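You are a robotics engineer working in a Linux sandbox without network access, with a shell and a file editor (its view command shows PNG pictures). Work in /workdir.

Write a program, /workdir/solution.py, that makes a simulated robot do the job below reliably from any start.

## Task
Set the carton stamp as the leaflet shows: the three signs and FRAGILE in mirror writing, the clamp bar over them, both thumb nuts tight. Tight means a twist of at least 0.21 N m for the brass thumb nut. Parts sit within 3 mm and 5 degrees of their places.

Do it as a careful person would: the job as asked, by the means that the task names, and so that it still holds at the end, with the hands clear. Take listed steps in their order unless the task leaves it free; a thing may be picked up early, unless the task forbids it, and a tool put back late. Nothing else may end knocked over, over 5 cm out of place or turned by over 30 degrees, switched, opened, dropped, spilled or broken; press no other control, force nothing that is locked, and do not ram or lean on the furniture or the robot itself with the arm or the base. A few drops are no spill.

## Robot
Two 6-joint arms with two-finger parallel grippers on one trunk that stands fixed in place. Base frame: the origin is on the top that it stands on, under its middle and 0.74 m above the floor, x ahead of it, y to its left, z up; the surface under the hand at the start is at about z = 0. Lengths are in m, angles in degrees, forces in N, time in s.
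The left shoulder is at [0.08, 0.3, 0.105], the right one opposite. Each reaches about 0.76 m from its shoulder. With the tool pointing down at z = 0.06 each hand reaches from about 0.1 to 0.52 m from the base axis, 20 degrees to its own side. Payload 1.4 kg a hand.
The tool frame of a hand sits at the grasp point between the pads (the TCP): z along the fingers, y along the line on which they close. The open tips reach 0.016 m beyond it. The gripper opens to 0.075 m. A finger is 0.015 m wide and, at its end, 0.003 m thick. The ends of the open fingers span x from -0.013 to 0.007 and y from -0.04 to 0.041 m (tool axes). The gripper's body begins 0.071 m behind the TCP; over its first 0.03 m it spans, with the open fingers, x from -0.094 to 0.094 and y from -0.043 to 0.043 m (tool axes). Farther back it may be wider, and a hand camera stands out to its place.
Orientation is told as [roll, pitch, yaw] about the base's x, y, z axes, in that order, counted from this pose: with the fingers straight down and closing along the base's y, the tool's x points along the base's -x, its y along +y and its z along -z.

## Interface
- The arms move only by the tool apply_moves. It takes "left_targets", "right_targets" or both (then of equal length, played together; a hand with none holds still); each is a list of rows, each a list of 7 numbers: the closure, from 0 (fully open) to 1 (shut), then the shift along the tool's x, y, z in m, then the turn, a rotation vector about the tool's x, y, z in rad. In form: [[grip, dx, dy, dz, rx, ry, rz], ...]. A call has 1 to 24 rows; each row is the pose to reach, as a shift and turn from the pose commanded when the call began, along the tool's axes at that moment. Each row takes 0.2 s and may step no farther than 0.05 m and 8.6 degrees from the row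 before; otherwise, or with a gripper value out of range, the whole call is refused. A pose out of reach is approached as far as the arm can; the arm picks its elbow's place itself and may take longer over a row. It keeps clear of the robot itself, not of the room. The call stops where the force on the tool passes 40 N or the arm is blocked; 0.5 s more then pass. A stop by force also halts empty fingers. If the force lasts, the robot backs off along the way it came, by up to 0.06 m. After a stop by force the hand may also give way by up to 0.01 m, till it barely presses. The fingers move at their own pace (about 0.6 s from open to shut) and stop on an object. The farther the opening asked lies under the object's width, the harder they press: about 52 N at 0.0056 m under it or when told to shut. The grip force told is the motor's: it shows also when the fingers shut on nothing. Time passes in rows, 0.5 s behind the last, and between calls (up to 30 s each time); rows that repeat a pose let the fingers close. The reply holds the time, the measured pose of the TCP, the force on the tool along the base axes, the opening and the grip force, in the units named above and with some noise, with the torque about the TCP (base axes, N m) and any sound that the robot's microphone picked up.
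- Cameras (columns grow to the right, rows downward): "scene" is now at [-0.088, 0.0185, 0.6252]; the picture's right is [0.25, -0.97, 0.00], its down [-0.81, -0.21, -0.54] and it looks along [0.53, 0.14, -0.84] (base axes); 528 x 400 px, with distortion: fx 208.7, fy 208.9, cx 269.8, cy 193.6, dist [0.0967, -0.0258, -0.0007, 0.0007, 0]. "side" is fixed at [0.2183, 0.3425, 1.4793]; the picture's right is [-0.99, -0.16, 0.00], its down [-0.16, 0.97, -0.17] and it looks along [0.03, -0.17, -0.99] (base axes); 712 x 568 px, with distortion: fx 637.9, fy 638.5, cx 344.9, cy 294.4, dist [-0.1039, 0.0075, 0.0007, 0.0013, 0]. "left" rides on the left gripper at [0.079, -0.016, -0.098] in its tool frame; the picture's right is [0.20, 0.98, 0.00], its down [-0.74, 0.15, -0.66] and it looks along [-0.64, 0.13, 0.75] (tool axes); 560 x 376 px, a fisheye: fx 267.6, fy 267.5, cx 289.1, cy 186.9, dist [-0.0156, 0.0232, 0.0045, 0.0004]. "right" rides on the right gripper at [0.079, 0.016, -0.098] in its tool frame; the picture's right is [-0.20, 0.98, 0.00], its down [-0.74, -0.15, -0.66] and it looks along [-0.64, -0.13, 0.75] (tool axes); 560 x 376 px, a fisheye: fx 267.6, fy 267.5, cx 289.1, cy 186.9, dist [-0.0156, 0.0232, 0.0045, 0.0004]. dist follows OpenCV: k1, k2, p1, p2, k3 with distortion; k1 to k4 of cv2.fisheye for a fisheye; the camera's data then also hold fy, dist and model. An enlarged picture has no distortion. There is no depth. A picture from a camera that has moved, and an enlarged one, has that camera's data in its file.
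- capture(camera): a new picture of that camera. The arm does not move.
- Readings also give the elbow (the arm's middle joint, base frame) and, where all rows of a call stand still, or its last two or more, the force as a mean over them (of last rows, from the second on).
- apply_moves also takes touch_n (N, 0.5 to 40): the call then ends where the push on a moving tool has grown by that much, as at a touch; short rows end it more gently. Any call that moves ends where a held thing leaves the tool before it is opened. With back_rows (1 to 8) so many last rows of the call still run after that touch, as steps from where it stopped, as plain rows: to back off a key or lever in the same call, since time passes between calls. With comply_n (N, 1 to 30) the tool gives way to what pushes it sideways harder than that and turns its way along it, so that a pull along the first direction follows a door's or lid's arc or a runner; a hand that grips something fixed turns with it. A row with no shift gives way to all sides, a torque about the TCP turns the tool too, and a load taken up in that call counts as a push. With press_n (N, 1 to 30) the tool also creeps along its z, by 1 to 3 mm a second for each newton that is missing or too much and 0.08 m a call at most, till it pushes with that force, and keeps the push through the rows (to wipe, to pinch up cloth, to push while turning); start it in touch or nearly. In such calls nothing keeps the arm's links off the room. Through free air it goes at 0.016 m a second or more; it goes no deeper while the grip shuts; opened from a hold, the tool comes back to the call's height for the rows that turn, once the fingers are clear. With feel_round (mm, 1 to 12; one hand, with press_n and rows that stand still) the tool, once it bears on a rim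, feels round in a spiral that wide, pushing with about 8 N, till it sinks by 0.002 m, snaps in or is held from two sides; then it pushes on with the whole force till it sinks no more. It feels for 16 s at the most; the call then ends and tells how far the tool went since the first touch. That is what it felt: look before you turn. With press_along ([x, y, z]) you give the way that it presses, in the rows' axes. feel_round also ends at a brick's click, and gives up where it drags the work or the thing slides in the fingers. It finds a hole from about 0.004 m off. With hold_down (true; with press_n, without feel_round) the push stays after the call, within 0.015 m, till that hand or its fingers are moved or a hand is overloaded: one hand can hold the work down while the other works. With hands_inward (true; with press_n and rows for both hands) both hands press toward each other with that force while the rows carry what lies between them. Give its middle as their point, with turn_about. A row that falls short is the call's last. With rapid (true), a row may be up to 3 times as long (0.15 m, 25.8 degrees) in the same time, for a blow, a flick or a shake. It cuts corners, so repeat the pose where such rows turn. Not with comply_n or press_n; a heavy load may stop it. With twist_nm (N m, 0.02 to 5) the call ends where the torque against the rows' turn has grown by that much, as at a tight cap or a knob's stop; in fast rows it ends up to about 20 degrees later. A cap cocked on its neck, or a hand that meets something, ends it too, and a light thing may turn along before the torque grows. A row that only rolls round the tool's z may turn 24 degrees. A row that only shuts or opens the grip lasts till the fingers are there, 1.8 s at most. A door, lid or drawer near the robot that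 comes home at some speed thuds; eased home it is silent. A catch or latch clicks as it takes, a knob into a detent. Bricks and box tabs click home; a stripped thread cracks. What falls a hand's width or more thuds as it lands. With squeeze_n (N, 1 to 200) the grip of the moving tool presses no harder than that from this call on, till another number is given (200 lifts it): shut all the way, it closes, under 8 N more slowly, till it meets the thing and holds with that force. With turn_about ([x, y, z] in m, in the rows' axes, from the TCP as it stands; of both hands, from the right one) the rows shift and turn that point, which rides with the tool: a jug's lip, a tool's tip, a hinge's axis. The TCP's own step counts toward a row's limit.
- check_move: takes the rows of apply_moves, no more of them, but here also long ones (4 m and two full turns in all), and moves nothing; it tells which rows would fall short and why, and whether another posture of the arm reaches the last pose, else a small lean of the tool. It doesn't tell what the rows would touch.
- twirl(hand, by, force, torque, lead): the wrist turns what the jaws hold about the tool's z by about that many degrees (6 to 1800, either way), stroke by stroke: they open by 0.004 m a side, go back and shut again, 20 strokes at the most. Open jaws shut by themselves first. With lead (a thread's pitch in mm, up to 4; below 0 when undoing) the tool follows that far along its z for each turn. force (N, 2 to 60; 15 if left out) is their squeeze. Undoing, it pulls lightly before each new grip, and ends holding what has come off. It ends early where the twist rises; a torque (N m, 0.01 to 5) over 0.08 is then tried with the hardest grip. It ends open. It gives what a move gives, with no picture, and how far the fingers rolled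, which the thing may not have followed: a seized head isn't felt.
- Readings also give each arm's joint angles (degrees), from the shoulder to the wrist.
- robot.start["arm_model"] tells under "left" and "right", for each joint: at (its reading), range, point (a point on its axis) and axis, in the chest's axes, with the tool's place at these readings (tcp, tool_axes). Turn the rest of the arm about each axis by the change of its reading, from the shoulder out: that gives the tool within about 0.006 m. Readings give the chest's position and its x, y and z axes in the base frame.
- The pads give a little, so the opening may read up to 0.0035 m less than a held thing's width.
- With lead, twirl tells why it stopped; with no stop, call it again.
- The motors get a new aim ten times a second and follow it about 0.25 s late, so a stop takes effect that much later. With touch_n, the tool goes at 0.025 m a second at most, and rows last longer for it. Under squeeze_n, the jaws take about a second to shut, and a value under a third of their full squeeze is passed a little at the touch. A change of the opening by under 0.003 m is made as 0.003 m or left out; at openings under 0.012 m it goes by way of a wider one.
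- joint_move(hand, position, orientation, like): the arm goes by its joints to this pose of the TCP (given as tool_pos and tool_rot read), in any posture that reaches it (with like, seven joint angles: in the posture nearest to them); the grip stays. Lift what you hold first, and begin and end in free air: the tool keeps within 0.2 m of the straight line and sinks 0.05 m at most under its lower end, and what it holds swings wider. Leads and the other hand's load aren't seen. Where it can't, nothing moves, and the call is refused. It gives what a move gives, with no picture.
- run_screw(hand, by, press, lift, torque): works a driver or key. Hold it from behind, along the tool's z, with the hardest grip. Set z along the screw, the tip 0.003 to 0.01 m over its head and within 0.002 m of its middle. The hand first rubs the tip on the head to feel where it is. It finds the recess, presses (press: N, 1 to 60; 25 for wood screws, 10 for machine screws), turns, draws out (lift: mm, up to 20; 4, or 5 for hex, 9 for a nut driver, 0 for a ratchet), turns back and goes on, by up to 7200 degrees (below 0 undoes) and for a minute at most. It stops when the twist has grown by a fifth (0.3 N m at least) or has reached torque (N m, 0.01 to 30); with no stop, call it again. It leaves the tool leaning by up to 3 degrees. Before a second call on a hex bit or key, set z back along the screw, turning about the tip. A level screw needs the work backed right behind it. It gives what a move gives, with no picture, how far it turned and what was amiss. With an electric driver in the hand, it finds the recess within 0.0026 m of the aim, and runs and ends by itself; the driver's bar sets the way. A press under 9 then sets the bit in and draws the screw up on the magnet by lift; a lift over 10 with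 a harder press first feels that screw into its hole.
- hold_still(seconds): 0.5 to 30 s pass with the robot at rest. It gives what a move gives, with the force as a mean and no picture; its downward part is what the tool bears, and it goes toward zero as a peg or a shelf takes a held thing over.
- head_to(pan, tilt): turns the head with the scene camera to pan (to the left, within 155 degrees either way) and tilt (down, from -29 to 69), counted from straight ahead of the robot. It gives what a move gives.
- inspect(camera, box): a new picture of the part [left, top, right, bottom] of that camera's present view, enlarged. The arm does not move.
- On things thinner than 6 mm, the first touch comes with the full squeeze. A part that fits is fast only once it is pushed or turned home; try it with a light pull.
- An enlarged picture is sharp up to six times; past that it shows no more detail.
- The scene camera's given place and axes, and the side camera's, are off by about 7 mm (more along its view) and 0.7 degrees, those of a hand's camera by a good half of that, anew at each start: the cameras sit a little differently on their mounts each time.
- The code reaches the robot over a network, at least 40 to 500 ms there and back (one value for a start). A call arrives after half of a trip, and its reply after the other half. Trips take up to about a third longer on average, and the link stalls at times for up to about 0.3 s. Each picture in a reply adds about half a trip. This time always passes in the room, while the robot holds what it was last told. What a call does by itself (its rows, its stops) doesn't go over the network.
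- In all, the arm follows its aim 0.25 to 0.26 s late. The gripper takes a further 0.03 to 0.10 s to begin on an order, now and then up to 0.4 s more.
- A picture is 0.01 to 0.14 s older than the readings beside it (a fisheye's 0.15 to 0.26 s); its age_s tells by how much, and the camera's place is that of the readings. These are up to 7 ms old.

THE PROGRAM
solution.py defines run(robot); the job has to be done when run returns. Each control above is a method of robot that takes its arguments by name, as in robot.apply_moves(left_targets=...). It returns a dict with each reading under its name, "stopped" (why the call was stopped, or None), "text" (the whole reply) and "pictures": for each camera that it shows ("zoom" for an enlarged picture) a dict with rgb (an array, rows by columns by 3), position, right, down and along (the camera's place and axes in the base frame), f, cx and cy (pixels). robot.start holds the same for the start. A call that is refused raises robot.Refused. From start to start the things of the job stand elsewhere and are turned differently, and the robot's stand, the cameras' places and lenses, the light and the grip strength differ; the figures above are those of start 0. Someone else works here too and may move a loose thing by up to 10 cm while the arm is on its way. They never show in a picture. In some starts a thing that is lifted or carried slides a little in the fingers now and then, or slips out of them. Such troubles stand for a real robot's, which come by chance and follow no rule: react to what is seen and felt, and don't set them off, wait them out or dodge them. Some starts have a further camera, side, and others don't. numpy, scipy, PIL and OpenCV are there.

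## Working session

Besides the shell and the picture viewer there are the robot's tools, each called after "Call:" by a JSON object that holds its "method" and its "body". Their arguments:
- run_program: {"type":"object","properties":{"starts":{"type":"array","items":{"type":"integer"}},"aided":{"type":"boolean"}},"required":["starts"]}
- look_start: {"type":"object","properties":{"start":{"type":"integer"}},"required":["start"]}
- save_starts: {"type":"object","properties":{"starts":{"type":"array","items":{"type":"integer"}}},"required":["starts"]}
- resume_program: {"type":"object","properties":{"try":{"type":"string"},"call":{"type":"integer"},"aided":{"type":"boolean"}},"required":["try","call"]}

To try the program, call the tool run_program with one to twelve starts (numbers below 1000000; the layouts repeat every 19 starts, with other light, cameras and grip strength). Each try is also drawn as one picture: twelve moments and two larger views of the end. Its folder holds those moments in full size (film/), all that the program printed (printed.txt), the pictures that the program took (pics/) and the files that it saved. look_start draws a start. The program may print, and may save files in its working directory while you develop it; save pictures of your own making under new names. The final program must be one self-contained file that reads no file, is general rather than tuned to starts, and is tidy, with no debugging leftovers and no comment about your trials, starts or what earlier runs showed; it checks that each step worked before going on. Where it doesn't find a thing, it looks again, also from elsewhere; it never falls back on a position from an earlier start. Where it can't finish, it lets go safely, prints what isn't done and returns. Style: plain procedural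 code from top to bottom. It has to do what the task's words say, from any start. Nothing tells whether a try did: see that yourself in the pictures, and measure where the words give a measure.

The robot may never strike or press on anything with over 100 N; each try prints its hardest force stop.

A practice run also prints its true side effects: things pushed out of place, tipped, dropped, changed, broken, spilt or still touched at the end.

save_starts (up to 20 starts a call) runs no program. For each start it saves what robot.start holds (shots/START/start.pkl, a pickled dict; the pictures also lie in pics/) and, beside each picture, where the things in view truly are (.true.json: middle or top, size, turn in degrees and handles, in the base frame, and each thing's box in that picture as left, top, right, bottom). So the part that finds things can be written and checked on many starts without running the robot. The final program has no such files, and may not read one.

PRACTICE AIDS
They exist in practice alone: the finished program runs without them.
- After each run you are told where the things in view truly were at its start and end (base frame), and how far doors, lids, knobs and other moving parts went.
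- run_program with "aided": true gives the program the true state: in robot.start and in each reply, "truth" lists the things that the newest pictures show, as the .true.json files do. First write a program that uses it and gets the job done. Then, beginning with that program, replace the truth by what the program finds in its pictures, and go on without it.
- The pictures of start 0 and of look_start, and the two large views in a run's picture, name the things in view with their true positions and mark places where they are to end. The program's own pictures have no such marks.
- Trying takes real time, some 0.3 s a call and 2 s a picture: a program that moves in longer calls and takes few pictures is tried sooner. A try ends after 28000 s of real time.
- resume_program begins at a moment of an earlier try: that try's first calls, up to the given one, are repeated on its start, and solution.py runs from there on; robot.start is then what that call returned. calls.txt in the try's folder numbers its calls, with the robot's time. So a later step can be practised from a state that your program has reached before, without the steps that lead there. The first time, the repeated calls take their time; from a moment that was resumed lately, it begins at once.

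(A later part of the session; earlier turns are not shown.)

```bash
cd /workdir && cat src/p5_arm.py src/p6_find.py src/p7_see.py
```

```text
# ---------------------------------------------------------------- the arms
# A "read" pose is one as the motors tell it and as the rows command it. All other poses are true
# ones, in a frame in which the table top is z = 0. Each arm's measured errors link the two.

DOWN = np.diag([-1.0, 1.0, -1.0])
WRIST = np.array([-0.044, 0, -0.1663])
LINKS = np.array([0.264, 0.25225, 0.074])
ELBOW_BEND = 13.76
JOINT_LOW = np.array([-148, -88, 2, -88, 2, -118])
JOINT_HIGH = np.array([173, 118, 175, 88, 178, 118])
# By friction a joint stays put within SLACK of its aim, and it ends a slow move LAG behind it.
SLACK = np.array([0.5, 1.3, 1.3, 0.9, 0.7, 0.85])
LAG = np.array([0.25, 0.65, 0.5, 0.47, 0.32, 0.35])
SINKING = np.array([1, 1, 1, -1, 1, 1])
FULL_OPENING = 0.075
# The expected size of an arm's errors: its stand (6), joint zeros (6), sag (3), camera mount (6).
ERROR_SIZES = np.r_[[10 * MM] * 3, np.radians([1, 1, 1.5]), [1, 1.5, 2, 2.5, 2.5, 2.5], [0.7, 0.7, 1],
                    [0.3 * MM, 0.3 * MM, 0.5 * MM], np.radians([0.3] * 3)]


def shoulder(arm):
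    return np.array([0.06, 0.3 * arm["side"], 0.105])


def link_angles(joints):
    return np.radians(np.cumsum(joints[1:4]) - (0, ELBOW_BEND, 0))


def tool_pose(arm, joints):
    side, angles = arm["side"], link_angles(joints)
    swing = turn("z", -side * joints[0])
    wrist = shoulder(arm) + swing @ (0.02 + LINKS @ np.sin(angles), 0, LINKS @ np.cos(angles))
    rotation = (swing @ turn("y", sum(joints[1:4]) - 180) @ turn("x", side * (joints[4] - 90))
                @ turn("z", side * joints[5]) @ DOWN)
    return pose(wrist - rotation @ WRIST, rotation)


def joint_angles(arm, tool):
    """The joint angles for a pose; one that is too far away gives an elbow beyond its limit."""
    side = arm["side"]
    x, y, z = place(tool, WRIST) - shoulder(arm)
    swing = math.degrees(math.atan2(y, x))
    hand = turn("z", -swing) @ tool[:3, :3] @ DOWN
    pitch = math.atan2(hand[0, 2], hand[2, 2])
    out, up = math.hypot(x, y) - 0.02 + LINKS[2] * math.sin(pitch), z + LINKS[2] * math.cos(pitch)
    cosine = (out * out + up * up - LINKS[0] ** 2 - LINKS[1] ** 2) / (2 * LINKS[0] * LINKS[1])
    bend = math.acos(max(cosine, -1)) if cosine < 1 else -1.0
    upper = math.atan2(out, up) - math.atan2(LINKS[1] * math.sin(bend), LINKS[0] + LINKS[1] * cosine)
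    upper, elbow = math.degrees(upper), math.degrees(bend) + ELBOW_BEND
    return np.array([-side * swing, upper, elbow, math.degrees(pitch) + 180 - upper - elbow,
                     90 - side * math.degrees(math.asin(hand[1, 2])),
                     side * math.degrees(math.atan2(hand[1, 0], hand[1, 1]))])


def joint_errors(errors, joints):
    upper, fore, hand = np.sin(link_angles(joints))
    return errors[6:12] + np.r_[0, errors[12:15] * (upper + 0.6 * fore, fore, hand), 0, 0]


def true_tool(arm, joints, errors=None):
    errors = arm["errors"] if errors is None else errors
    return from_vector(errors[:6]) @ tool_pose(arm, joints + joint_errors(errors, joints))


def joints_for(arm, tool):
    """The joint readings at which the tool truly has this pose."""
    joints = joint_angles(arm, arm["from_world"] @ tool)
    return joints - joint_errors(arm["errors"], joints - arm["errors"][6:12])


def joint_room(arm, tool):
    """How far the joints are from their limits, and the elbow from straight, in degrees."""
    joints = joints_for(arm, tool)
    return min((joints - JOINT_LOW).min(), (JOINT_HIGH - joints).min(), joints[2] - 30)


def take_reading(arm, reply):
    angles = reply[arm["name"] + "_tool_rot"]
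    rotation = Rotation.from_euler("xyz", angles, degrees=True).as_matrix() @ DOWN
    arm["read"] = pose(reply[arm["name"] + "_tool_pos"], rotation)
    arm["width"] = reply[arm["name"] + "_grip_width"]
    arm["reply"] = reply


def where(arm):
    """The true pose of the tool."""
    return true_tool(arm, joint_angles(arm, arm["read"]))


def aimed(arm):
    """The true pose that the tool is told to have."""
    return true_tool(arm, joint_angles(arm, arm["aim"]))


def rows_for(arm, path):
    back = inv(arm["aim"])
    closure = float(np.clip(1 - arm["opening"] / FULL_OPENING, 0, 1))
    return {arm["name"] + "_targets": [[closure, *to_vector(back @ tool_pose(arm, joints)).tolist()]
                                       for joints in path]}


def play(arm, path, **options):
    """Runs through a list of joint angles, one row each. Tells whether it got to the end."""
    for first in range(0, len(path), 24):
        rows = path[first:first + 24]
        reply = arm["robot"].apply_moves(**rows_for(arm, rows), **options)
        take_reading(arm, reply)
        arm["aim"] = tool_pose(arm, rows[-1])
        if reply["stopped"] or "short" in reply["text"]:
            arm["aim"], arm["adrift"] = arm["read"], True
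            return False
    return True


def set_aim(arm):
    """Makes the robot's commanded pose a known one again after a stop. Only in free air."""
    angles = Rotation.from_matrix(arm["aim"][:3, :3] @ DOWN).as_euler("xyz", degrees=True)
    posture = np.insert(joint_angles(arm, arm["aim"]), 2, 0)
    try:
        take_reading(arm, arm["robot"].joint_move(
            hand=arm["name"], position=arm["aim"][:3, 3].tolist(), orientation=angles.tolist(),
            like=posture.tolist()))
        arm["adrift"] = False
    except arm["robot"].Refused:
        arm["aim"] = arm["read"]


def paced(arm, waypoints, stride=0.035, least=1):
    """Rows through joint waypoints that begin and end gently; stride is the longest step."""
    tools = [tool_pose(arm, joints) for joints in waypoints]
    steps = [to_vector(inv(before) @ after) for before, after in zip(tools, tools[1:])]
    way = np.r_[0, np.cumsum([max(norm(step[:3]) / stride, np.degrees(norm(step[3:])) / 7.5, 1e-6)
                              for step in steps])]
    count = max(math.ceil(way[-1]) + 2, least)
    speeds = np.minimum(np.minimum(np.arange(1, count + 1), np.arange(count, 0, -1)) / 3, 1)
    while speeds.sum() < way[-1]:
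        speeds = np.insert(speeds, len(speeds) // 2, 1)
    marks = np.cumsum(speeds) / speeds.sum() * way[-1]
    return list(np.array([np.interp(marks, way, column) for column in np.transpose(waypoints)]).T)


def straight(arm, start, end, count=5):
    """Joint waypoints along the straight line between two true poses."""
    step = to_vector(inv(start) @ end)
    return [joints_for(arm, start @ from_vector(step * share)) for share in np.linspace(0, 1, count)]


def set_grip(arm, opening, **options):
    arm["opening"] = opening
    return play(arm, [joint_angles(arm, arm["aim"])] * 2, **options)
# ---------------------------------------------------------------- finding the parts in a picture
# Each picture carries "eye", the camera's true pose, "covers", the solids that hide things from
# it (in its frame), and "doubt", how far off the eye may be in m and in degrees.

PATCH = 56


def top_view(picture, centre, half, height, step):
    """The picture laid onto a level plane (x down the rows, y along them), and where it is valid."""
    xs, ys = (c + np.arange(-round(h / step), round(h / step) + 1) * step for c, h in zip(centre, half))
    points = np.dstack([*np.meshgrid(xs, ys, indexing="ij"), np.full((len(xs), len(ys)), height)])
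    seen = place(inv(picture["eye"]), points)
    pixels = project(picture, seen)
    free = np.ones(picture["rgb"].shape[:2], np.uint8)
    for corners in picture["covers"]:
        cv2.fillConvexPoly(free, cv2.convexHull(np.int32(project(picture, corners))), 0)
    valid = in_picture(picture, pixels) & (seen[..., 2] > 0.02) & (sample(free, pixels) > 0)
    return sample(smoothed(picture), pixels) + 3, valid, points[..., :2]


def redness(colours):
    return np.clip((0.74 - colours[..., 1] / colours[..., 0]) / 0.3, 0, 1)


def yellowness(colours):
    return np.clip((0.7 - colours[..., 2] / colours[..., 1]) / 0.16, 0, 1) * (1 - redness(colours))


def blobs(strength, valid, points, least_area, widest):
    """The middles of the patches of a top view in mm steps that could be a part in full view."""
    mask = np.uint8((strength > 0.5) & valid)
    joined = cv2.morphologyEx(mask, cv2.MORPH_CLOSE, np.ones((5, 5), np.uint8))
    count, labels, stats, _ = cv2.connectedComponentsWithStats(joined)
    inner = cv2.erode(np.uint8(valid), np.ones((9, 9), np.uint8), borderValue=0)
    return [points[(labels == k) & (mask > 0)].mean(0) for k in range(1, count)
            if stats[k, 4] >= least_area and stats[k, 2:4].max() <= widest and inner[labels == k].all()]


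@functools.cache
def glyph_templates():
    """Every glyph at every turn, drawn about its middle: (name, yaw, middle) and the drawings."""
    labels, drawings = [], []
    for name, yaw in itertools.product(GLYPHS, range(0, 360, 6)):
        loops = [loop @ turn("z", yaw)[:2, :2].T for loop in glyph_loops(name)]
        moments = [cv2.moments(np.float32(loop / MM)) for loop in loops]
        middle = sum(np.array([m["m10"], m["m01"]]) for m in moments) / sum(m["m00"] for m in moments) * MM
        drawing = np.zeros((4 * PATCH + 4,) * 2, np.float32)
        cv2.fillPoly(drawing, [np.int32(((loop - middle)[:, ::-1] / MM * 4 + 2 * PATCH + 1.5) * 16)
                               for loop in loops], 1.0, shift=4)
        labels.append((name, yaw, middle))
        drawings.append(cv2.resize(drawing, (PATCH + 1,) * 2, interpolation=cv2.INTER_AREA))
    return labels, np.array(drawings)


def read_glyph(picture, centre):
    """The block whose glyph best matches the red patch at centre: its name, pose and the match."""
    colours, valid, _ = top_view(picture, centre, [PATCH / 2 * MM] * 2, (FACE_Z + GLYPH_Z) / 2, MM)
    labels, drawings = glyph_templates()
    eye = picture["eye"][:3, 3]
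    smear = np.int32(np.round((centre - eye[:2]) / (eye[2] - FACE_Z) * 1.3))
    drawings = np.maximum(drawings, np.maximum(np.roll(drawings, smear, (1, 2)), np.roll(drawings, -smear, (1, 2))))
    drawings = unit(gaussian_filter(drawings, (0, 0.7, 0.7)).reshape(len(labels), -1))
    near = np.hypot(*(np.indices(valid.shape) - PATCH / 2)) < 24
    patch = redness(colours) * valid * near
    shifts = list(itertools.product(range(-2, 3), repeat=2))
    matches = drawings @ unit(np.array([np.roll(patch, shift, (0, 1)).ravel() for shift in shifts])).T
    best, shift = np.unravel_index(matches.argmax(), matches.shape)
    name, yaw, middle = labels[best]
    return name, flat_pose(*(centre - middle - np.array(shifts[shift]) * MM), yaw), matches.max()


def fit_lying(picture, shape, guess, slack, turn_slack):
    """Fits a shape that lies flat near guess. The result's pose is in the table's frame."""
    shift, tilt = picture["doubt"]
    start = inv(picture["eye"]) @ guess
    reach = float(np.clip(slack * picture["f"] / norm(start[:3, 3]), 3, 25))
    spread = [slack + shift] * 2 + [shift, tilt, tilt, turn_slack]
    result = fit_shape(picture, shape, start, spread, [reach, reach / 2 + 1, reach / 4 + 1.5, 2],
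                       picture["covers"])
    result["pose"] = picture["eye"] @ result["pose"]
    return result


def fit_part(picture, name, guess, slack=2 * MM, turn_slack=6):
    return fit_lying(picture, functools.partial(part_edges, name), guess, slack, turn_slack)


def most_met(results):
    return max(results, key=lambda result: result["met"])


def cheapest(entry):
    return entry[0]


def flattened(frame):
    return flat_pose(*frame[:2, 3], yaw_of(frame))


def red_patches(picture, centre, half):
    colours, valid, points = top_view(picture, centre, half, (FACE_Z + GLYPH_Z) / 2, MM)
    return blobs(redness(colours), valid, points, 45, 48)


def yellow_patches(picture, centre, half):
    colours, valid, points = top_view(picture, centre, half, 0.7 * NUT_Z, MM)
    return blobs(yellowness(colours), valid, points, 250, 52)


def block_at(picture, centre):
    """The name and pose of the upright block whose glyph is the red patch at centre, or None."""
    name, frame, match = read_glyph(picture, centre)
    return (name, frame) if match > 0.87 else None


def nut_at(picture, centre):
    """The pose of the nut that lies flat at centre, or None."""
    best = most_met(fit_part(picture, NUTS[0], flat_pose(*centre, yaw), 3 * MM, 10) for yaw in (0, 15))
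    return best["pose"] if best["share"] > 0.5 and best["met"] > 45 else None


def darkness(pictures, centre, half, height):
    """A top view in mm steps of how much darker small spots are than what is round them."""
    total, cover = 0, 0
    for picture in pictures:
        colours, valid, points = top_view(picture, centre, half, height, MM)
        grey = colours.mean(-1)
        around = cv2.morphologyEx(grey, cv2.MORPH_CLOSE, np.ones((27, 27), np.uint8))
        total, cover = total + (1 - grey / around) * valid, cover + valid
    return np.float32(np.where(cover > 0, total / np.maximum(cover, 1), 0)), cover > 0, points


def spots(dark, inner, outer):
    """How well each place of a top view is a dark disc in a bright ring."""
    ring = outer * np.array([(np.cos(a), np.sin(a)) for a in np.arange(8) * np.pi / 4])
    around = [np.roll(cv2.blur(dark, (3, 3)), np.int32(np.round(shift)), (0, 1)) for shift in ring]
    return cv2.blur(dark, (inner, inner)) - np.sort(around, 0)[-3]


def likely_bars(pictures, centre, half, height, count):
    """The flat poses at which the bar's black knob and its two holes best match the pictures."""
    knobs = spots(darkness(pictures, centre, half, height + 12 * MM)[0], 9, 14)
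    dark, valid, points = darkness(pictures, centre, half, height + BAR_Z)
    holes = np.where(valid, cv2.dilate(spots(dark, 5, 9), np.ones((7, 7), np.uint8)), 0.15).astype(np.float32)
    yaws, found = np.arange(-90, 90, 0.5), []
    arms = np.array([turn("z", yaw)[1::-1, 1] * STUDS[0, 1] / MM for yaw in yaws])
    for _ in range(40):
        row, column = np.unravel_index(knobs.argmax(), knobs.shape)
        ends = cv2.remap(holes, *np.float32([(column, row) + arms, (column, row) - arms]).T, cv2.INTER_LINEAR,
                         borderValue=0.15)
        scores = gaussian_filter(ends.min(1) + 0.3 * ends.max(1), 1.5)
        found.append((-scores.max() * knobs[row, column], flat_pose(*points[row, column], yaws[scores.argmax()], height)))
        cv2.circle(knobs, (int(column), int(row)), 10, -1, -1)
    return [frame for _, frame in sorted(found, key=cheapest)[:count]]


def fit_bar(picture, guess):
    return most_met(fit_part(picture, "bar", guess @ pose((across * MM, 0, 0)), 3 * MM, 2) for across in (-3, 0, 3))


def best_bar(results):
    """The pose of the best of these fits if it is truly the bar, or None."""
    results = [result for result in results if result["share"] > 0.38 and result["met"] > 70]
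    print("bars", [(round(float(r["share"]), 2), round(r["met"])) for r in results])  # DEV
    return most_met(results)["pose"] if results else None


def likely_places(pictures, edges, centre, half, height, yaws, count):
    """The flat poses at which a shape's edges best follow the edges in the pictures."""
    step = 2 * MM
    field, cover = 0, 0
    for picture in pictures:
        colours, valid, points = top_view(picture, centre, half, height, step / 2)
        colours = cv2.GaussianBlur(np.log(colours + 10), (0, 0), 1.0)
        slope = cv2.Sobel(colours, cv2.CV_32F, 0, 1) + 1j * cv2.Sobel(colours, cv2.CV_32F, 1, 0)
        doubled = (slope * slope).mean(-1)
        valid = cv2.erode(np.uint8(valid), np.ones((7, 7), np.uint8))
        field, cover = field + doubled / (abs(doubled) + 0.04) * valid, cover + valid
    field = gaussian_filter(field / np.maximum(cover, 1), 1.5)[::2, ::2]
    points = points[::2, ::2]
    size = round(norm(edges[:, :2], axis=1).max() / step) + 1
    votes = []
    for yaw in yaws:
        turned = moved_edges(flat_pose(0, 0, yaw), edges)
        kernel = np.zeros((2 * size + 1,) * 2, complex)
        np.add.at(kernel, tuple(np.int32(np.round(turned[:, :2] / step) + size).T),
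                  (turned[:, 6] + 1j * turned[:, 7]) ** 2 * turned[:, 12])
        votes.append(sum(cv2.filter2D(np.float32(part(field)), -1, np.float32(part(kernel)),
                                      borderType=cv2.BORDER_CONSTANT) for part in (np.real, np.imag)))
    best_yaw, votes = np.argmax(votes, 0), np.max(votes, 0)
    places = []
    for _ in range(count):
        row, column = np.unravel_index(votes.argmax(), votes.shape)
        cv2.circle(votes, (int(column), int(row)), 6, -1e9, -1)
        places.append(flat_pose(*points[row, column], yaws[best_yaw[row, column]]))
    return places
# ---------------------------------------------------------------- the hand cameras


def mount(arm, errors=None):
    """The hand camera's true pose in the tool frame."""
    errors = arm["errors"] if errors is None else errors
    return pose(TIPS) @ from_vector(errors[15:]) @ pose(-TIPS) @ arm["camera"]


def shoot(arm, focus=None, span=0.07):
    """A picture of the hand camera; with focus, an enlarged one, span wide at that point of the tool frame."""
    name, lens, swivel = arm["name"], arm["lens"], np.eye(4)
    if focus is None:
        picture = arm["robot"].capture(camera=name)["pictures"][name]
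    else:
        point = place(inv(arm["camera"]), focus)
        half = np.clip(span / 2 / norm(point) * lens["f"], 45, 150)
        centre = np.clip(project(lens, point), half, np.array(lens["rgb"].shape[1::-1]) - half)
        box = np.int32(np.r_[centre - half, centre + half]).tolist()
        picture = arm["robot"].inspect(camera=name, box=box)["pictures"]["zoom"]
        swivel[:3, :3] = (inv(arm["read"] @ arm["told_camera"]) @ camera_pose(picture))[:3, :3]
    joints = joint_angles(arm, camera_pose(picture) @ inv(arm["told_camera"] @ swivel))
    in_tool = mount(arm) @ swivel
    solids = hand_solids(arm["width"])
    if arm["holds"] and focus is None:
        solids += [place(arm["held"], corners) for corners in part_solids(arm["holds"])]
    covers = [place(inv(in_tool), corners) for corners in solids]
    return dict(picture, joints=joints, swivel=swivel, in_tool=in_tool, covers=covers,
                eye=true_tool(arm, joints) @ in_tool, doubt=(2 * MM, 0.5))


def measure_camera(arm):
    """Measures from the open fingertips where the camera sits on the hand."""
    picture = shoot(arm, TIPS - (0, 0, 0.01), 0.115)
    shape = functools.partial(fingertip_edges, arm["width"])
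    start = inv(picture["in_tool"])
    turns = likely_turns(picture, moved_edges(start, shape(picture["in_tool"][:3, 3])), 45, 3)
    best = most_met(fit_shape(picture, shape, start, [5 * MM] * 3 + [0.3] * 3, [14, 8, 5, 3, 2],
                              pivot=start @ pose(TIPS), guess=each @ start) for each in turns)
    if best["share"] < 0.65:
        return False
    arm["camera"] = inv(picture["swivel"] @ best["pose"])
    return True


def fit_errors(arm, chase):
    """Finds the arm's errors that best explain its sights of the chase."""
    def misses(scaled):
        errors = scaled * ERROR_SIZES
        found = [scaled]
        for joints, seen in arm["sights"]:
            miss = to_vector(inv(chase) @ true_tool(arm, joints, errors) @ mount(arm, errors) @ seen)
            found.append(miss / np.repeat([0.5 * MM, np.radians(0.15)], 3) * 0.2 / norm(seen[:3, 3]))
        return np.concatenate(found)

    fit = least_squares(misses, arm["errors"] / ERROR_SIZES, loss="soft_l1", f_scale=2.0, xtol=1e-4)
    arm["errors"] = fit.x * ERROR_SIZES
    arm["from_world"] = inv(from_vector(arm["errors"][:6]))
    return abs(fit.fun[len(ERROR_SIZES):]).reshape(-1, 6).max(1)


def sight_chase(picture, chase):
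    """Fits the empty chase in a picture whose eye is only roughly known. The pose is in its frame."""
    start = inv(picture["eye"]) @ chase
    edges = moved_edges(start, chase_edges(inv(start)[:3, 3]))
    turns = likely_turns(picture, edges[~hidden(edges[:, :3], np.zeros(3), picture["covers"])], 50, 6)
    return most_met(fit_shape(picture, chase_edges, each @ start, [0.015] * 3 + [4] * 3, [12, 8, 5, 3, 2, 2],
                              picture["covers"]) for each in turns)
```

```bash
cd /workdir && cat src/p8_plan.py src/p9_survey.py
```

```text
# ---------------------------------------------------------------- moving about

CARRY_Z = 0.05
# The cards at the back stand at least this far behind the chase's middle, and they lean away
# from the robot by this many m for each m of height.
CARDS_BEHIND, CARD_SLOPE = 0.135, 0.7
STAND_ROOM, POLE_ROOM = 0.2, 0.19


@functools.cache
def hand_points(opening):
    """Points all over the fingers, then on the gripper's body and the camera, in the tool frame."""
    heights = np.r_[np.arange(FINGER[0][0], -8, -2), -12, -20, -35, -58]
    sections = np.array([np.interp(-heights, [-s[0] for s in FINGER], column) for column in zip(*FINGER)]).T
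    fingers = [(x, sign * (opening / 2 / MM + y), z) for z, low, high, thickness in sections
               for x in np.linspace(low, high, 5) for y in (0.3, thickness) for sign in (1, -1)]
    body = box_corners((-94, -50, -101), (10, 50, -71))
    camera = box_corners((65, -38, -125), (105, 38, -85))
    return np.vstack([fingers, body, camera]) * MM


def reach_back(tool, opening=FULL_OPENING):
    """How far ahead a leaning card must stand to be clear of the hand."""
    return (place(tool, hand_points(opening)) @ (1, 0, -CARD_SLOPE)).max()


def drawn_in(world, arm, tool):
    """The nearest pose that is well clear of the arm's stand, the head's pole and the cards."""
    outward = (tool[:3, 3] - shoulder(arm)) * (1, 1, 0)
    radius, outward = norm(outward), unit(outward)
    tool = pose(outward * max(STAND_ROOM - radius, 0)) @ tool
    tool = pose((max(POLE_ROOM - norm(tool[:2, 3]), 0), 0, 0)) @ tool
    for _ in np.arange(STAND_ROOM, radius, 0.005):
        joints = joints_for(arm, tool)
        if reach_back(tool) < world["back"] and joints[2] > 28 and joints[3] < JOINT_HIGH[3] - 2:
            break
        tool = pose(-0.005 * outward) @ tool
    return tool


def way_to(world, arm, end):
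    """Joint waypoints from the present aim to a true pose, swinging round the arm's stand."""
    start = aimed(arm)
    step = to_vector(inv(start) @ end)
    if norm(step[:3]) < 0.06 and np.degrees(norm(step[3:])) < 20:
        return straight(arm, start, end)
    ends = [drawn_in(world, arm, tool) for tool in (start, end)]
    joints = [joint_angles(arm, tool) for tool in ends]
    offsets = [tool[:3, 3] - shoulder(arm) for tool in ends]
    polar = np.array([(np.degrees(np.arctan2(y, x)), np.hypot(x, y), z) for x, y, z in offsets])
    middle = []
    for share in np.linspace(0, 1, 17):
        angle, radius, height = polar[0] + share * (polar[1] - polar[0])
        rotation = tool_pose(arm, joints[0] + share * (joints[1] - joints[0]))[:3, :3]
        tool = pose(shoulder(arm) + turn("z", angle) @ (radius, 0, height), rotation)
        middle.append(joints_for(arm, drawn_in(world, arm, tool)))
    waypoints = straight(arm, start, ends[0]) + middle + straight(arm, ends[1], end)
    return list(np.clip(waypoints, JOINT_LOW + 1, JOINT_HIGH - 1))


def sinking(arm, start, end, stride):
    """Rows straight down, led by the lag so that the arm comes to rest at end."""
    waypoints = np.array(straight(arm, start, end))
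    waypoints[:, [0, 4, 5]] = waypoints[-1, [0, 4, 5]]
    return paced(arm, waypoints + SINKING * LAG, stride)


def approach_path(world, arm, target, drop=0.0):
    """Rows that bring the tool to rest at target, sinking the last drop straight down.

    Every joint comes from the same side each time, so that its friction leaves the same lag.
    """
    top = raised(target, drop)
    goal, ready = joints_for(arm, target), joints_for(arm, top)
    ready[[0, 4, 5]] = goal[[0, 4, 5]]
    wound = np.clip(ready - SINKING * np.maximum(2.2 * SLACK - abs(goal - ready), 0), JOINT_LOW, JOINT_HIGH)
    path = paced(arm, way_to(world, arm, true_tool(arm, wound))) + [wound]
    path += paced(arm, [wound, ready + SINKING * LAG], 0.012)
    if drop:
        path += sinking(arm, top, target, 0.012)
    return path + path[-1:]


def approach(world, arm, target, drop=0.0, **options):
    if arm["adrift"]:
        set_aim(arm)
    return play(arm, approach_path(world, arm, target, drop), **options)


def travel(world, arm, target):
    if arm["adrift"]:
        set_aim(arm)
    return play(arm, paced(arm, way_to(world, arm, target)))


def rise(arm, height):
    """Lifts the hand straight up by height."""
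    start = aimed(arm)
    return play(arm, paced(arm, straight(arm, start, raised(start, height)), 0.02))


def hand_pose(position, yaw, pitch=0.0, roll=0.0):
    return pose(position, turn("z", yaw) @ turn("y", pitch) @ turn("x", roll) @ DOWN)


def park(world, arm):
    """Swings the arm out to its own side, clear of the other one."""
    if not arm["parked"]:
        swing = 80 * arm["side"]
        travel(world, arm, hand_pose(shoulder(arm) + turn("z", swing) @ (0.22, 0, 0.02), swing))
        arm["parked"] = True


def take_turn(world, arm):
    for other in world["arms"]:
        if other is not arm:
            park(world, other)
    arm["parked"] = False


def viewing_pose(arm, point, yaw, pitch, roll, distance):
    """The tool pose at which the camera sees point just past the fingertips."""
    tool = hand_pose((0, 0, 0), yaw, pitch, roll)
    sight = arm["camera"][:3, 3] + distance * unit(np.array([-0.4, 0, 1]))
    return pose(point - place(tool, sight)) @ tool


def can_hover(world, arm, tool):
    """Whether the hand can wait at this pose, high above everything, with room to spare."""
    return (tool[2, 3] > 0.1 and tool[1, 3] * arm["side"] > -0.14 and joint_room(arm, tool) > 9
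            and np.allclose(drawn_in(world, arm, tool), tool))


def calibration_poses(world, arm, count):
    """Views of the chase from postures that differ as much as can be."""
    options = itertools.product((-0.06, 0, 0.06), range(-180, 180, 30), (-32, -16, 0), (-15, 0, 15), (0.24, 0.3))
    tools = [viewing_pose(arm, place(world["chase"], (0, y, 0)), *view) for y, *view in options]
    tools = [tool for tool in tools if can_hover(world, arm, tool)]
    joints = np.array([joints_for(arm, tool) for tool in tools]) * (1.5, 1, 1, 1, 1.5, 0.5)
    chosen = [int(norm(joints - joints.mean(0), axis=1).argmin())]
    while len(chosen) < count:
        chosen.append(int(norm(joints[:, None] - joints[chosen], axis=2).min(1).argmax()))
    return [tools[k] for k in sorted(chosen, key=lambda k: joints[k, 5])]


def calibrate(world, arm, count):
    """Measures the camera's mount and, from count views, the arm's errors. Tells whether that worked."""
    take_turn(world, arm)
    arm["sights"], mounted = [], False
    for tool in calibration_poses(world, arm, count):
        approach(world, arm, tool)
        mounted = mounted or measure_camera(arm)
        picture = shoot(arm)
        sight = sight_chase(picture, world["chase"])
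        print("sight", arm["name"], mounted, round(sight["share"], 2), round(sight["met"]))  # DEV
        if mounted and sight["share"] > 0.5 and sight["met"] > 120:
            arm["sights"].append((picture["joints"], sight["pose"]))
            misses = fit_errors(arm, world["chase"])
            print("calibrated", misses.round(1), (arm["errors"] / ERROR_SIZES).round(1))  # DEV
    return len(arm["sights"]) >= 5 and np.median(misses) < 3


def anchor(world):
    """Moves the table's frame, which so far follows the head camera, onto the arms' stands."""
    left, right = (place(from_vector(arm["errors"][:6]), shoulder(arm)) for arm in world["arms"])
    x, y, _ = left - right
    shift = flat_pose(shoulder(world["arms"][0])[0], 0, math.degrees(math.atan2(x, y))) @ flat_pose(*-(left + right)[:2] / 2)
    world["parts"] = {name: shift @ frame for name, frame in world["parts"].items()}
    world["chase"], world["head_error"] = shift @ world["chase"], shift @ world["head_error"]
    for arm in world["arms"]:
        fit_errors(arm, world["chase"])
    print("anchor", (to_vector(shift) * 1e3).round(), (world["chase"][:2, 3] * 1e3).round())  # DEV
# ---------------------------------------------------------------- keeping track of the parts

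TABLE_CENTRE, TABLE_HALF = np.array([0.3, 0.0]), np.array([0.3, 0.76])


def known_at(world, point, reach):
    return [name for name, frame in world["parts"].items() if norm(frame[:2, 3] - point) < reach]


def on_chase(world, point):
    return world["chase"] is not None and (abs(place(inv(world["chase"]), (*point, 0))[:2]) < CHASE_HALF).all()


def note(world, name, frame):
    """Files a part's pose; whatever was thought to lie in that very place is not there."""
    for other in known_at(world, frame[:2, 3], 0.015):
        if other not in world["done"]:
            del world["parts"][other]
    world["parts"][name] = frame


def scan(world, picture, centre, half, wanted=None):
    """Notes the blocks and nuts that a picture shows on the table."""
    for middle in red_patches(picture, centre, half):
        block = None if on_chase(world, middle) else block_at(picture, middle)
        if block and block[0] not in world["done"]:
            note(world, *block)
    for middle in yellow_patches(picture, centre, half):
        names = [name for name in known_at(world, middle, 0.025) if name in NUTS]
        names += sorted((name for name in NUTS if name not in world["parts"]), key=lambda name: name != wanted)
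        frame = nut_at(picture, middle) if names and not on_chase(world, middle) else None
        if frame is not None:
            note(world, names[0], frame)


def head_zoom(world, corners):
    """An enlarged picture of the head camera that shows these points."""
    whole = world["head"]
    pixels = project(whole, place(inv(world["head_error"] @ camera_pose(whole)), corners))
    size = np.array(whole["rgb"].shape[1::-1])
    low = np.clip(pixels.min(0), 0, size - 40)
    box = np.int32(np.r_[low, np.clip(pixels.max(0) + 1, low + 40, size)]).tolist()
    picture = world["robot"].inspect(camera="scene", box=box)["pictures"]["zoom"]
    return dict(picture, eye=world["head_error"] @ camera_pose(picture), covers=[], doubt=(8 * MM, 0.7))


def head_close_up(world, name, frame):
    low, high = part_box(name)
    return head_zoom(world, place(frame, box_corners(low - 0.02, high + 0.02)))


def head_pictures(world, pan):
    """Enlarged pictures of the whole table, taken while both arms stand aside."""
    for arm in world["arms"]:
        park(world, arm)
    world["robot"].head_to(pan=pan, tilt=55)
    world["head"] = world["robot"].capture(camera="scene")["pictures"]["scene"]
    half, pictures = TABLE_HALF / (2, 6) + 0.03, []
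    for cell in itertools.product((-1 / 2, 1 / 2), np.arange(-5, 6, 2) / 6):
        centre = TABLE_CENTRE + cell * TABLE_HALF
        picture = head_zoom(world, box_corners(np.r_[centre - half, 0], np.r_[centre + half, GLYPH_Z]))
        pictures.append(dict(picture, area=(centre, half)))
    return pictures


def find_chase(world, pictures):
    """The pose of the chase as the head camera sees it, or None."""
    shape = functools.partial(chase_edges, filled=filled(world))
    for guess in likely_places(pictures, shape(np.array([0, 0, 9])), TABLE_CENTRE, TABLE_HALF, PLATE_Z,
                               range(-180, 180, 3), 6):
        result = fit_lying(head_close_up(world, "chase", guess), shape, guess, 5 * MM, 3)
        print("head chase", round(result["share"], 2), (result["pose"][:3, 3] * 1e3).round())  # DEV
        if result["share"] > 0.55:
            return result["pose"]
    return None


def survey(world, pictures, wanted=None):
    """Notes all the parts that the head camera's pictures show."""
    for picture in pictures:
        scan(world, picture, *picture["area"], wanted)
    if "bar" not in world["parts"]:
        frame = best_bar([fit_bar(head_close_up(world, "bar", guess), guess)
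                          for guess in likely_bars(pictures, TABLE_CENTRE, TABLE_HALF, 0, 4)])
        if frame is not None:
            world["parts"]["bar"] = flattened(frame)


def bar_in(picture, centre):
    """The pose of the bar if it lies near centre in a hand camera's picture, or None."""
    return best_bar([fit_bar(picture, guess) for guess in likely_bars([picture], centre, (0.25, 0.25), 0, 4)])


def lookouts(world, around):
    """Hand poses that look over the table, each with its arm and the point in view, nearest first."""
    found = []
    for arm, swing, (radius, pitch) in itertools.product(world["arms"], (95, 55, 15, -25, -65),
                                                         ((0.2, 12), (0.33, -12))):
        outward = turn("z", swing * arm["side"])[:, 0]
        tool = hand_pose(shoulder(arm) + radius * outward, swing * arm["side"], pitch)
        found.append((arm, drawn_in(world, arm, tool), (shoulder(arm) + (radius + 0.04) * outward)[:2]))
    return sorted(found, key=lambda entry: norm(entry[2] - around))


def sweep(world, wanted, views):
    """Looks for a part with the hand cameras."""
    for arm, tool, centre in views:
        if wanted in world["parts"]:
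            break
        take_turn(world, arm)
        arm["opening"] = FULL_OPENING
        approach(world, arm, tool)
        picture = shoot(arm)
        scan(world, picture, centre, (0.2, 0.2), wanted)
        frame = bar_in(picture, centre) if wanted == "bar" else None
        if frame is not None:
            world["parts"]["bar"] = frame
    return wanted in world["parts"]


def search(world, wanted):
    """Looks for a part near where it was last, then with the head camera, then everywhere."""
    views = lookouts(world, world["lost"].pop(wanted, world["chase"][:2, 3]))
    print("search", wanted)  # DEV
    if sweep(world, wanted, views[:3]):
        return True
    survey(world, head_pictures(world, 10), wanted)
    if sweep(world, wanted, views[3:]):
        return True
    world["parts"] = {name: frame for name, frame in world["parts"].items() if name in world["done"] or name == "bar"}
    survey(world, head_pictures(world, -10), wanted)
    return sweep(world, wanted, views)


def lose(world, name, near):
    world["parts"].pop(name, None)
    world["lost"][name] = near[:2, 3]
```

```bash
cd /workdir && cat src/pa_grasp.py src/pz_run.py
```

```text
# ---------------------------------------------------------------- choosing grasps
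# A grasp holds the arm, the tool's pose in the part's frame, the part's width between the
# fingers, the opening on the way down, and a cost.

LEANS = [(pitch, roll) for pitch in (0, -10, -20, -29, 12, 24) for roll in (0, -11, 11)]
STROKE = 180


def make_grasp(arm, name, yaw, pitch, roll, aside=0.0):
    """A grasp from above with the hand turned and leaning; aside moves the part along the fingers' width."""
    if name in GLYPHS:
        width, depth, middle = 2 * block_size(name)[2 if yaw % 180 else 1], 13.5 * MM, aside - 3.5 * MM
    elif name == "bar":
        width, depth, middle = 2 * KNOB_RADIUS, BAR_Z + 2 * MM, -2 * MM
    else:
        width, depth, middle = 2 * NUT_RADIUS * np.cos(np.radians(15)), 2.5 * MM, 0.0
    opening = round(width + (10 + abs(roll) / 4) * MM, 4)
    tool = hand_pose((0, 0, 0), yaw, pitch, roll)
    x, y, _ = place(tool, (middle, 0, 8 * MM))
    tool[:3, 3] = -x, -y, depth - place(tool, hand_points(opening))[:, 2].min()
    return dict(arm=arm, tool=tool, width=width, opening=opening, yaw=yaw, lean=np.hypot(pitch, roll),
                cost=abs(pitch) / 20 + max(pitch, 0) / 10 + abs(roll) / 3 + abs(aside) / 0.01)


def all_grasps(world, name, final=False):
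    """Every way to hold a part or, with final, those in which it can be set in its place."""
    yaws = range(0, 360, 90 if name in GLYPHS else 30)
    leans, asides = LEANS, (0,)
    if final and name in NUTS:
        leans = LEANS[:1]
    elif final:
        yaws = (0, 180) if name == "bar" else yaws if name in SIGNS else (90, 270)
        leans = [(pitch, roll) for pitch, roll in LEANS if not roll]
        asides = (0,) if name in (*SIGNS, "bar") else (-2.5 * MM, 0, 2 * MM)
    return [make_grasp(arm, name, yaw, *lean, aside)
            for arm, yaw, lean, aside in itertools.product(world["arms"], yaws, leans, asides)]


def obstacles(world, skip):
    """Boxes (pose, lowest corner, highest corner) round everything on the table but skip."""
    boxes = []
    for name, frame in {**world["parts"], "chase": world["chase"]}.items():
        if name != skip:
            low, high = part_box(name)
            if name in GLYPHS:
                top = np.r_[block_size(name)[[2, 1]], FACE_Z]
                boxes.append((frame, top * (-1, -1, 0), top))
                high = np.r_[high[:2], SHOULDER_Z]
            boxes.append((frame, low, high))
    return boxes


def clearance(points, boxes):
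    gaps = [1.0]
    for frame, low, high in boxes:
        local = (points - frame[:3, 3]) @ frame[:3, :3]
        gaps.append(norm(np.maximum(np.maximum(low - local, local - high), 0), axis=1).min())
    return min(gaps)


def robot_clearance(world, points):
    """The distance of points from the arms' stands and the head's pole."""
    columns = [(shoulder(arm)[:2], 0.05, 0.11) for arm in world["arms"]] + [((0, 0), 0.035, 1.0)]
    return min(np.hypot(norm(points[:, :2] - centre, axis=1), np.maximum(points[:, 2] - height, 0)).min()
               - radius for centre, radius, height in columns)


def grasp_cost(world, grasp, frame, boxes):
    """How awkward it is to hold a part that lies at frame; infinite if it cannot be done."""
    arm, tool = grasp["arm"], frame @ grasp["tool"]
    if tool[1, 3] * arm["side"] < -0.24:
        return np.inf
    room = min(joint_room(arm, tool), joint_room(arm, raised(tool, CARRY_Z - frame[2, 3])))
    beyond = reach_back(tool, grasp["opening"]) - world["back"]
    if room < 3 or beyond > max(frame[0, 3] + 0.02 - world["back"], 0):
        return np.inf
    points = place(tool, hand_points(grasp["opening"]))
    boxes = [box for box in boxes if norm(box[0][:2, 3] - frame[:2, 3]) < norm(box[2]) + 0.1]
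    gap = min(clearance(points, boxes), clearance(place(tool, hand_points(grasp["width"] - MM)), boxes))
    own_gap = robot_clearance(world, points)
    if gap < 2 * MM or own_gap < -5 * MM:
        return np.inf
    failures = sum(4 * max(1 - norm(to_vector(inv(tool) @ failed) / np.repeat([0.05, 1], 3)), 0)
                   for failed in arm["failures"])
    return (max(12 - room, 0) / 6 + max(beyond, 0) / 0.02 + max(6 * MM - gap, 0) / (2 * MM) + failures
            + max(0.03 - own_gap, 0) / 0.01 + max(-0.1 - tool[1, 3] * arm["side"], 0) / 0.04)


def ranked(world, grasps, frame, boxes):
    """The grasps that work on a part at frame, best first, as (cost, grasp)."""
    costs = [(grasp["cost"] + grasp_cost(world, grasp, frame, boxes), grasp) for grasp in grasps]
    return sorted((entry for entry in costs if entry[0] < np.inf), key=cheapest)


def robot_allows(world, grasp, frame):
    """Close to its own body, asks the robot whether the hand can come down on a part with room to spare."""
    arm, tool = grasp["arm"], frame @ grasp["tool"]
    if robot_clearance(world, place(tool, hand_points(grasp["opening"]))) > 0.06:
        return True
    inward = min((shoulder(arm) - tool[:3, 3], -tool[:3, 3]), key=norm) * (1, 1, 0)
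    trial = dict(arm, opening=FULL_OPENING)
    path = approach_path(world, trial, pose(0.01 * unit(inward) - (0, 0, 0.004)) @ tool, CARRY_Z)
    rows = [path[k] for k in np.int32(np.linspace(0, len(path) - 1, min(len(path), 24)))]
    return "every row is in reach" in arm["robot"].check_move(**rows_for(trial, rows))["text"]


def free_spots(world, name, boxes):
    """Poses on the bare table at which a part can be put down for a new grasp."""
    low, high = part_box(name)
    outline = np.array(list(itertools.product(np.linspace(low[0], high[0], 3),
                                              np.linspace(low[1], high[1], 15 if name == "bar" else 3), [0])))
    yaws = (-15, 0, 15, 165, 180, 195) if name == "bar" else range(0, 360, 30)
    spots = []
    for x, y in itertools.product(np.arange(0.16, world["back"], 0.03), np.arange(-0.48, 0.49, 0.04)):
        for yaw in yaws:
            spot = flat_pose(x, y, yaw)
            points = place(spot, outline)
            gap = min(clearance(points, boxes), robot_clearance(world, points) - 0.09)
            if gap > 0.012:
                spots.append((max(0.045 - gap, 0) / 0.01, spot))
            elif name != "bar":
                break
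    return spots


def stroke_pose(arm, nut, yaw):
    """The tool's pose round a nut, turned by yaw from the middle of the wrist's range."""
    x, y, _ = nut[:3, 3] - shoulder(arm)
    grip = make_grasp(arm, NUTS[0], math.degrees(math.atan2(y, x)) + yaw, 0, 0)["tool"]
    return pose(nut[:3, 3]) @ grip


def goals_of(world, name, grasp):
    """The poses in which this grasp can leave a part in its place; a symmetric part has several."""
    chase, arm = world["chase"], grasp["arm"]
    if name in POCKETS:
        return [chase @ POCKETS[name] @ flat_pose(0, 0, yaw) for yaw in ((0, 180) if name == "I" else (0,))]
    if name == "bar":
        return [chase @ BAR_SEAT @ flat_pose(0, 0, yaw) for yaw in (0, 180)]
    taken = [world["parts"][nut][:2, 3] for nut in NUTS if nut in world["done"]]
    seats = [chase @ pose(stud + (0, 0, NUT_SEAT_Z)) for stud in STUDS]
    return [stroke_pose(arm, seat, STROKE / 2) @ inv(grasp["tool"]) for seat in seats
            if all(norm(seat[:2, 3] - point) > 0.05 for point in taken)
            and all(joint_room(arm, stroke_pose(arm, seat, yaw * STROKE)) > 6 for yaw in (-0.5, 0, 0.5))]


def plan_move(world, name):
    """The best grasp for a part and where to take it: to its place, or to a spot for a new grasp."""
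    frame, boxes = flattened(world["parts"][name]), obstacles(world, name)
    finals = [(grasp["cost"] + grasp_cost(world, grasp, goal, boxes), grasp, goal)
              for grasp in all_grasps(world, name, True) for goal in goals_of(world, name, grasp)]
    finals = sorted((entry for entry in finals if entry[0] < np.inf), key=cheapest)
    direct = sorted(((cost + grasp_cost(world, grasp, frame, boxes), grasp, goal) for cost, grasp, goal in finals),
                    key=cheapest)
    best = next((entry for entry in direct if entry[0] < np.inf and robot_allows(world, entry[1], frame)),
                (np.inf, None, None))
    detour = 6 if name == "bar" else 3
    if best[0] < detour + 1:
        return best[1:]
    allowed = (entry for entry in ranked(world, all_grasps(world, name), frame, boxes)
               if robot_allows(world, entry[1], frame))
    firsts = list(itertools.islice(allowed, 4))
    for spot_cost, spot in free_spots(world, name, boxes) if firsts and finals else ():
        spot_cost += detour + norm(spot[:2, 3] - finals[0][2][:2, 3]) + norm(spot[:2, 3] - frame[:2, 3])
        for first_cost, first in firsts:
            if spot_cost + first_cost < best[0]:
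                cost = spot_cost + first_cost + grasp_cost(world, first, spot, boxes)
                for final_cost, final, _ in finals[:8]:
                    if cost + final_cost < best[0]:
                        total = cost + final_cost + 2 * grasp_cost(world, final, spot, boxes)
                        best = min(best, (total, first, spot), key=cheapest)
    return best[1:]
# ---------------------------------------------------------------- the job

STEPS = (*SIGNS, *WORD, "bar", *NUTS)


def new_arm(robot, name, side):
    lens = robot.start["pictures"][name]
    arm = dict(robot=robot, name=name, side=side, lens=lens, opening=FULL_OPENING, adrift=True, parked=False,
               holds=None, failures=[], errors=np.zeros(len(ERROR_SIZES)), from_world=np.eye(4))
    take_reading(arm, robot.start)
    arm["aim"] = arm["read"]
    arm["camera"] = arm["told_camera"] = inv(arm["read"]) @ camera_pose(lens)
    return arm


def new_world(robot):
    return dict(robot=robot, arms=[new_arm(robot, "left", 1), new_arm(robot, "right", -1)],
                parts={}, lost={}, done=[], chase=None, back=0.46, head_error=np.eye(4))


def get_ready(world):
    """Finds the chase and the parts, and measures both arms. Tells whether that worked."""
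    for pan in (0, 25, -25):
        pictures = head_pictures(world, pan)
        chase = find_chase(world, pictures)
        if chase is not None:
            break
    else:
        return False
    world["chase"], world["back"] = flattened(chase), chase[0, 3] + CARDS_BEHIND
    world["head_error"] = raised(np.eye(4), -chase[2, 3])
    survey(world, [dict(picture, eye=world["head_error"] @ picture["eye"]) for picture in pictures])
    if not all(calibrate(world, arm, 7) or calibrate(world, arm, 12) for arm in world["arms"]):
        return False
    anchor(world)
    world["back"] = world["chase"][0, 3] + CARDS_BEHIND
    return "bar" in world["parts"] or search(world, "bar")


def do_job(world):
    if not get_ready(world):
        return
    DEV_MARK(world, "ready")  # DEV
    for name in STEPS:
        if not set_part(world, name):
            return
        world["done"].append(name)
        DEV_MARK(world, name)  # DEV


def run(robot):
    world = new_world(robot)
    do_job(world)
    for arm in world["arms"]:
        park(world, arm)
    missing = [name for name in STEPS if name not in world["done"]]
    print("Not done: " + ", ".join(missing) if missing else "The stamp is set.")
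```

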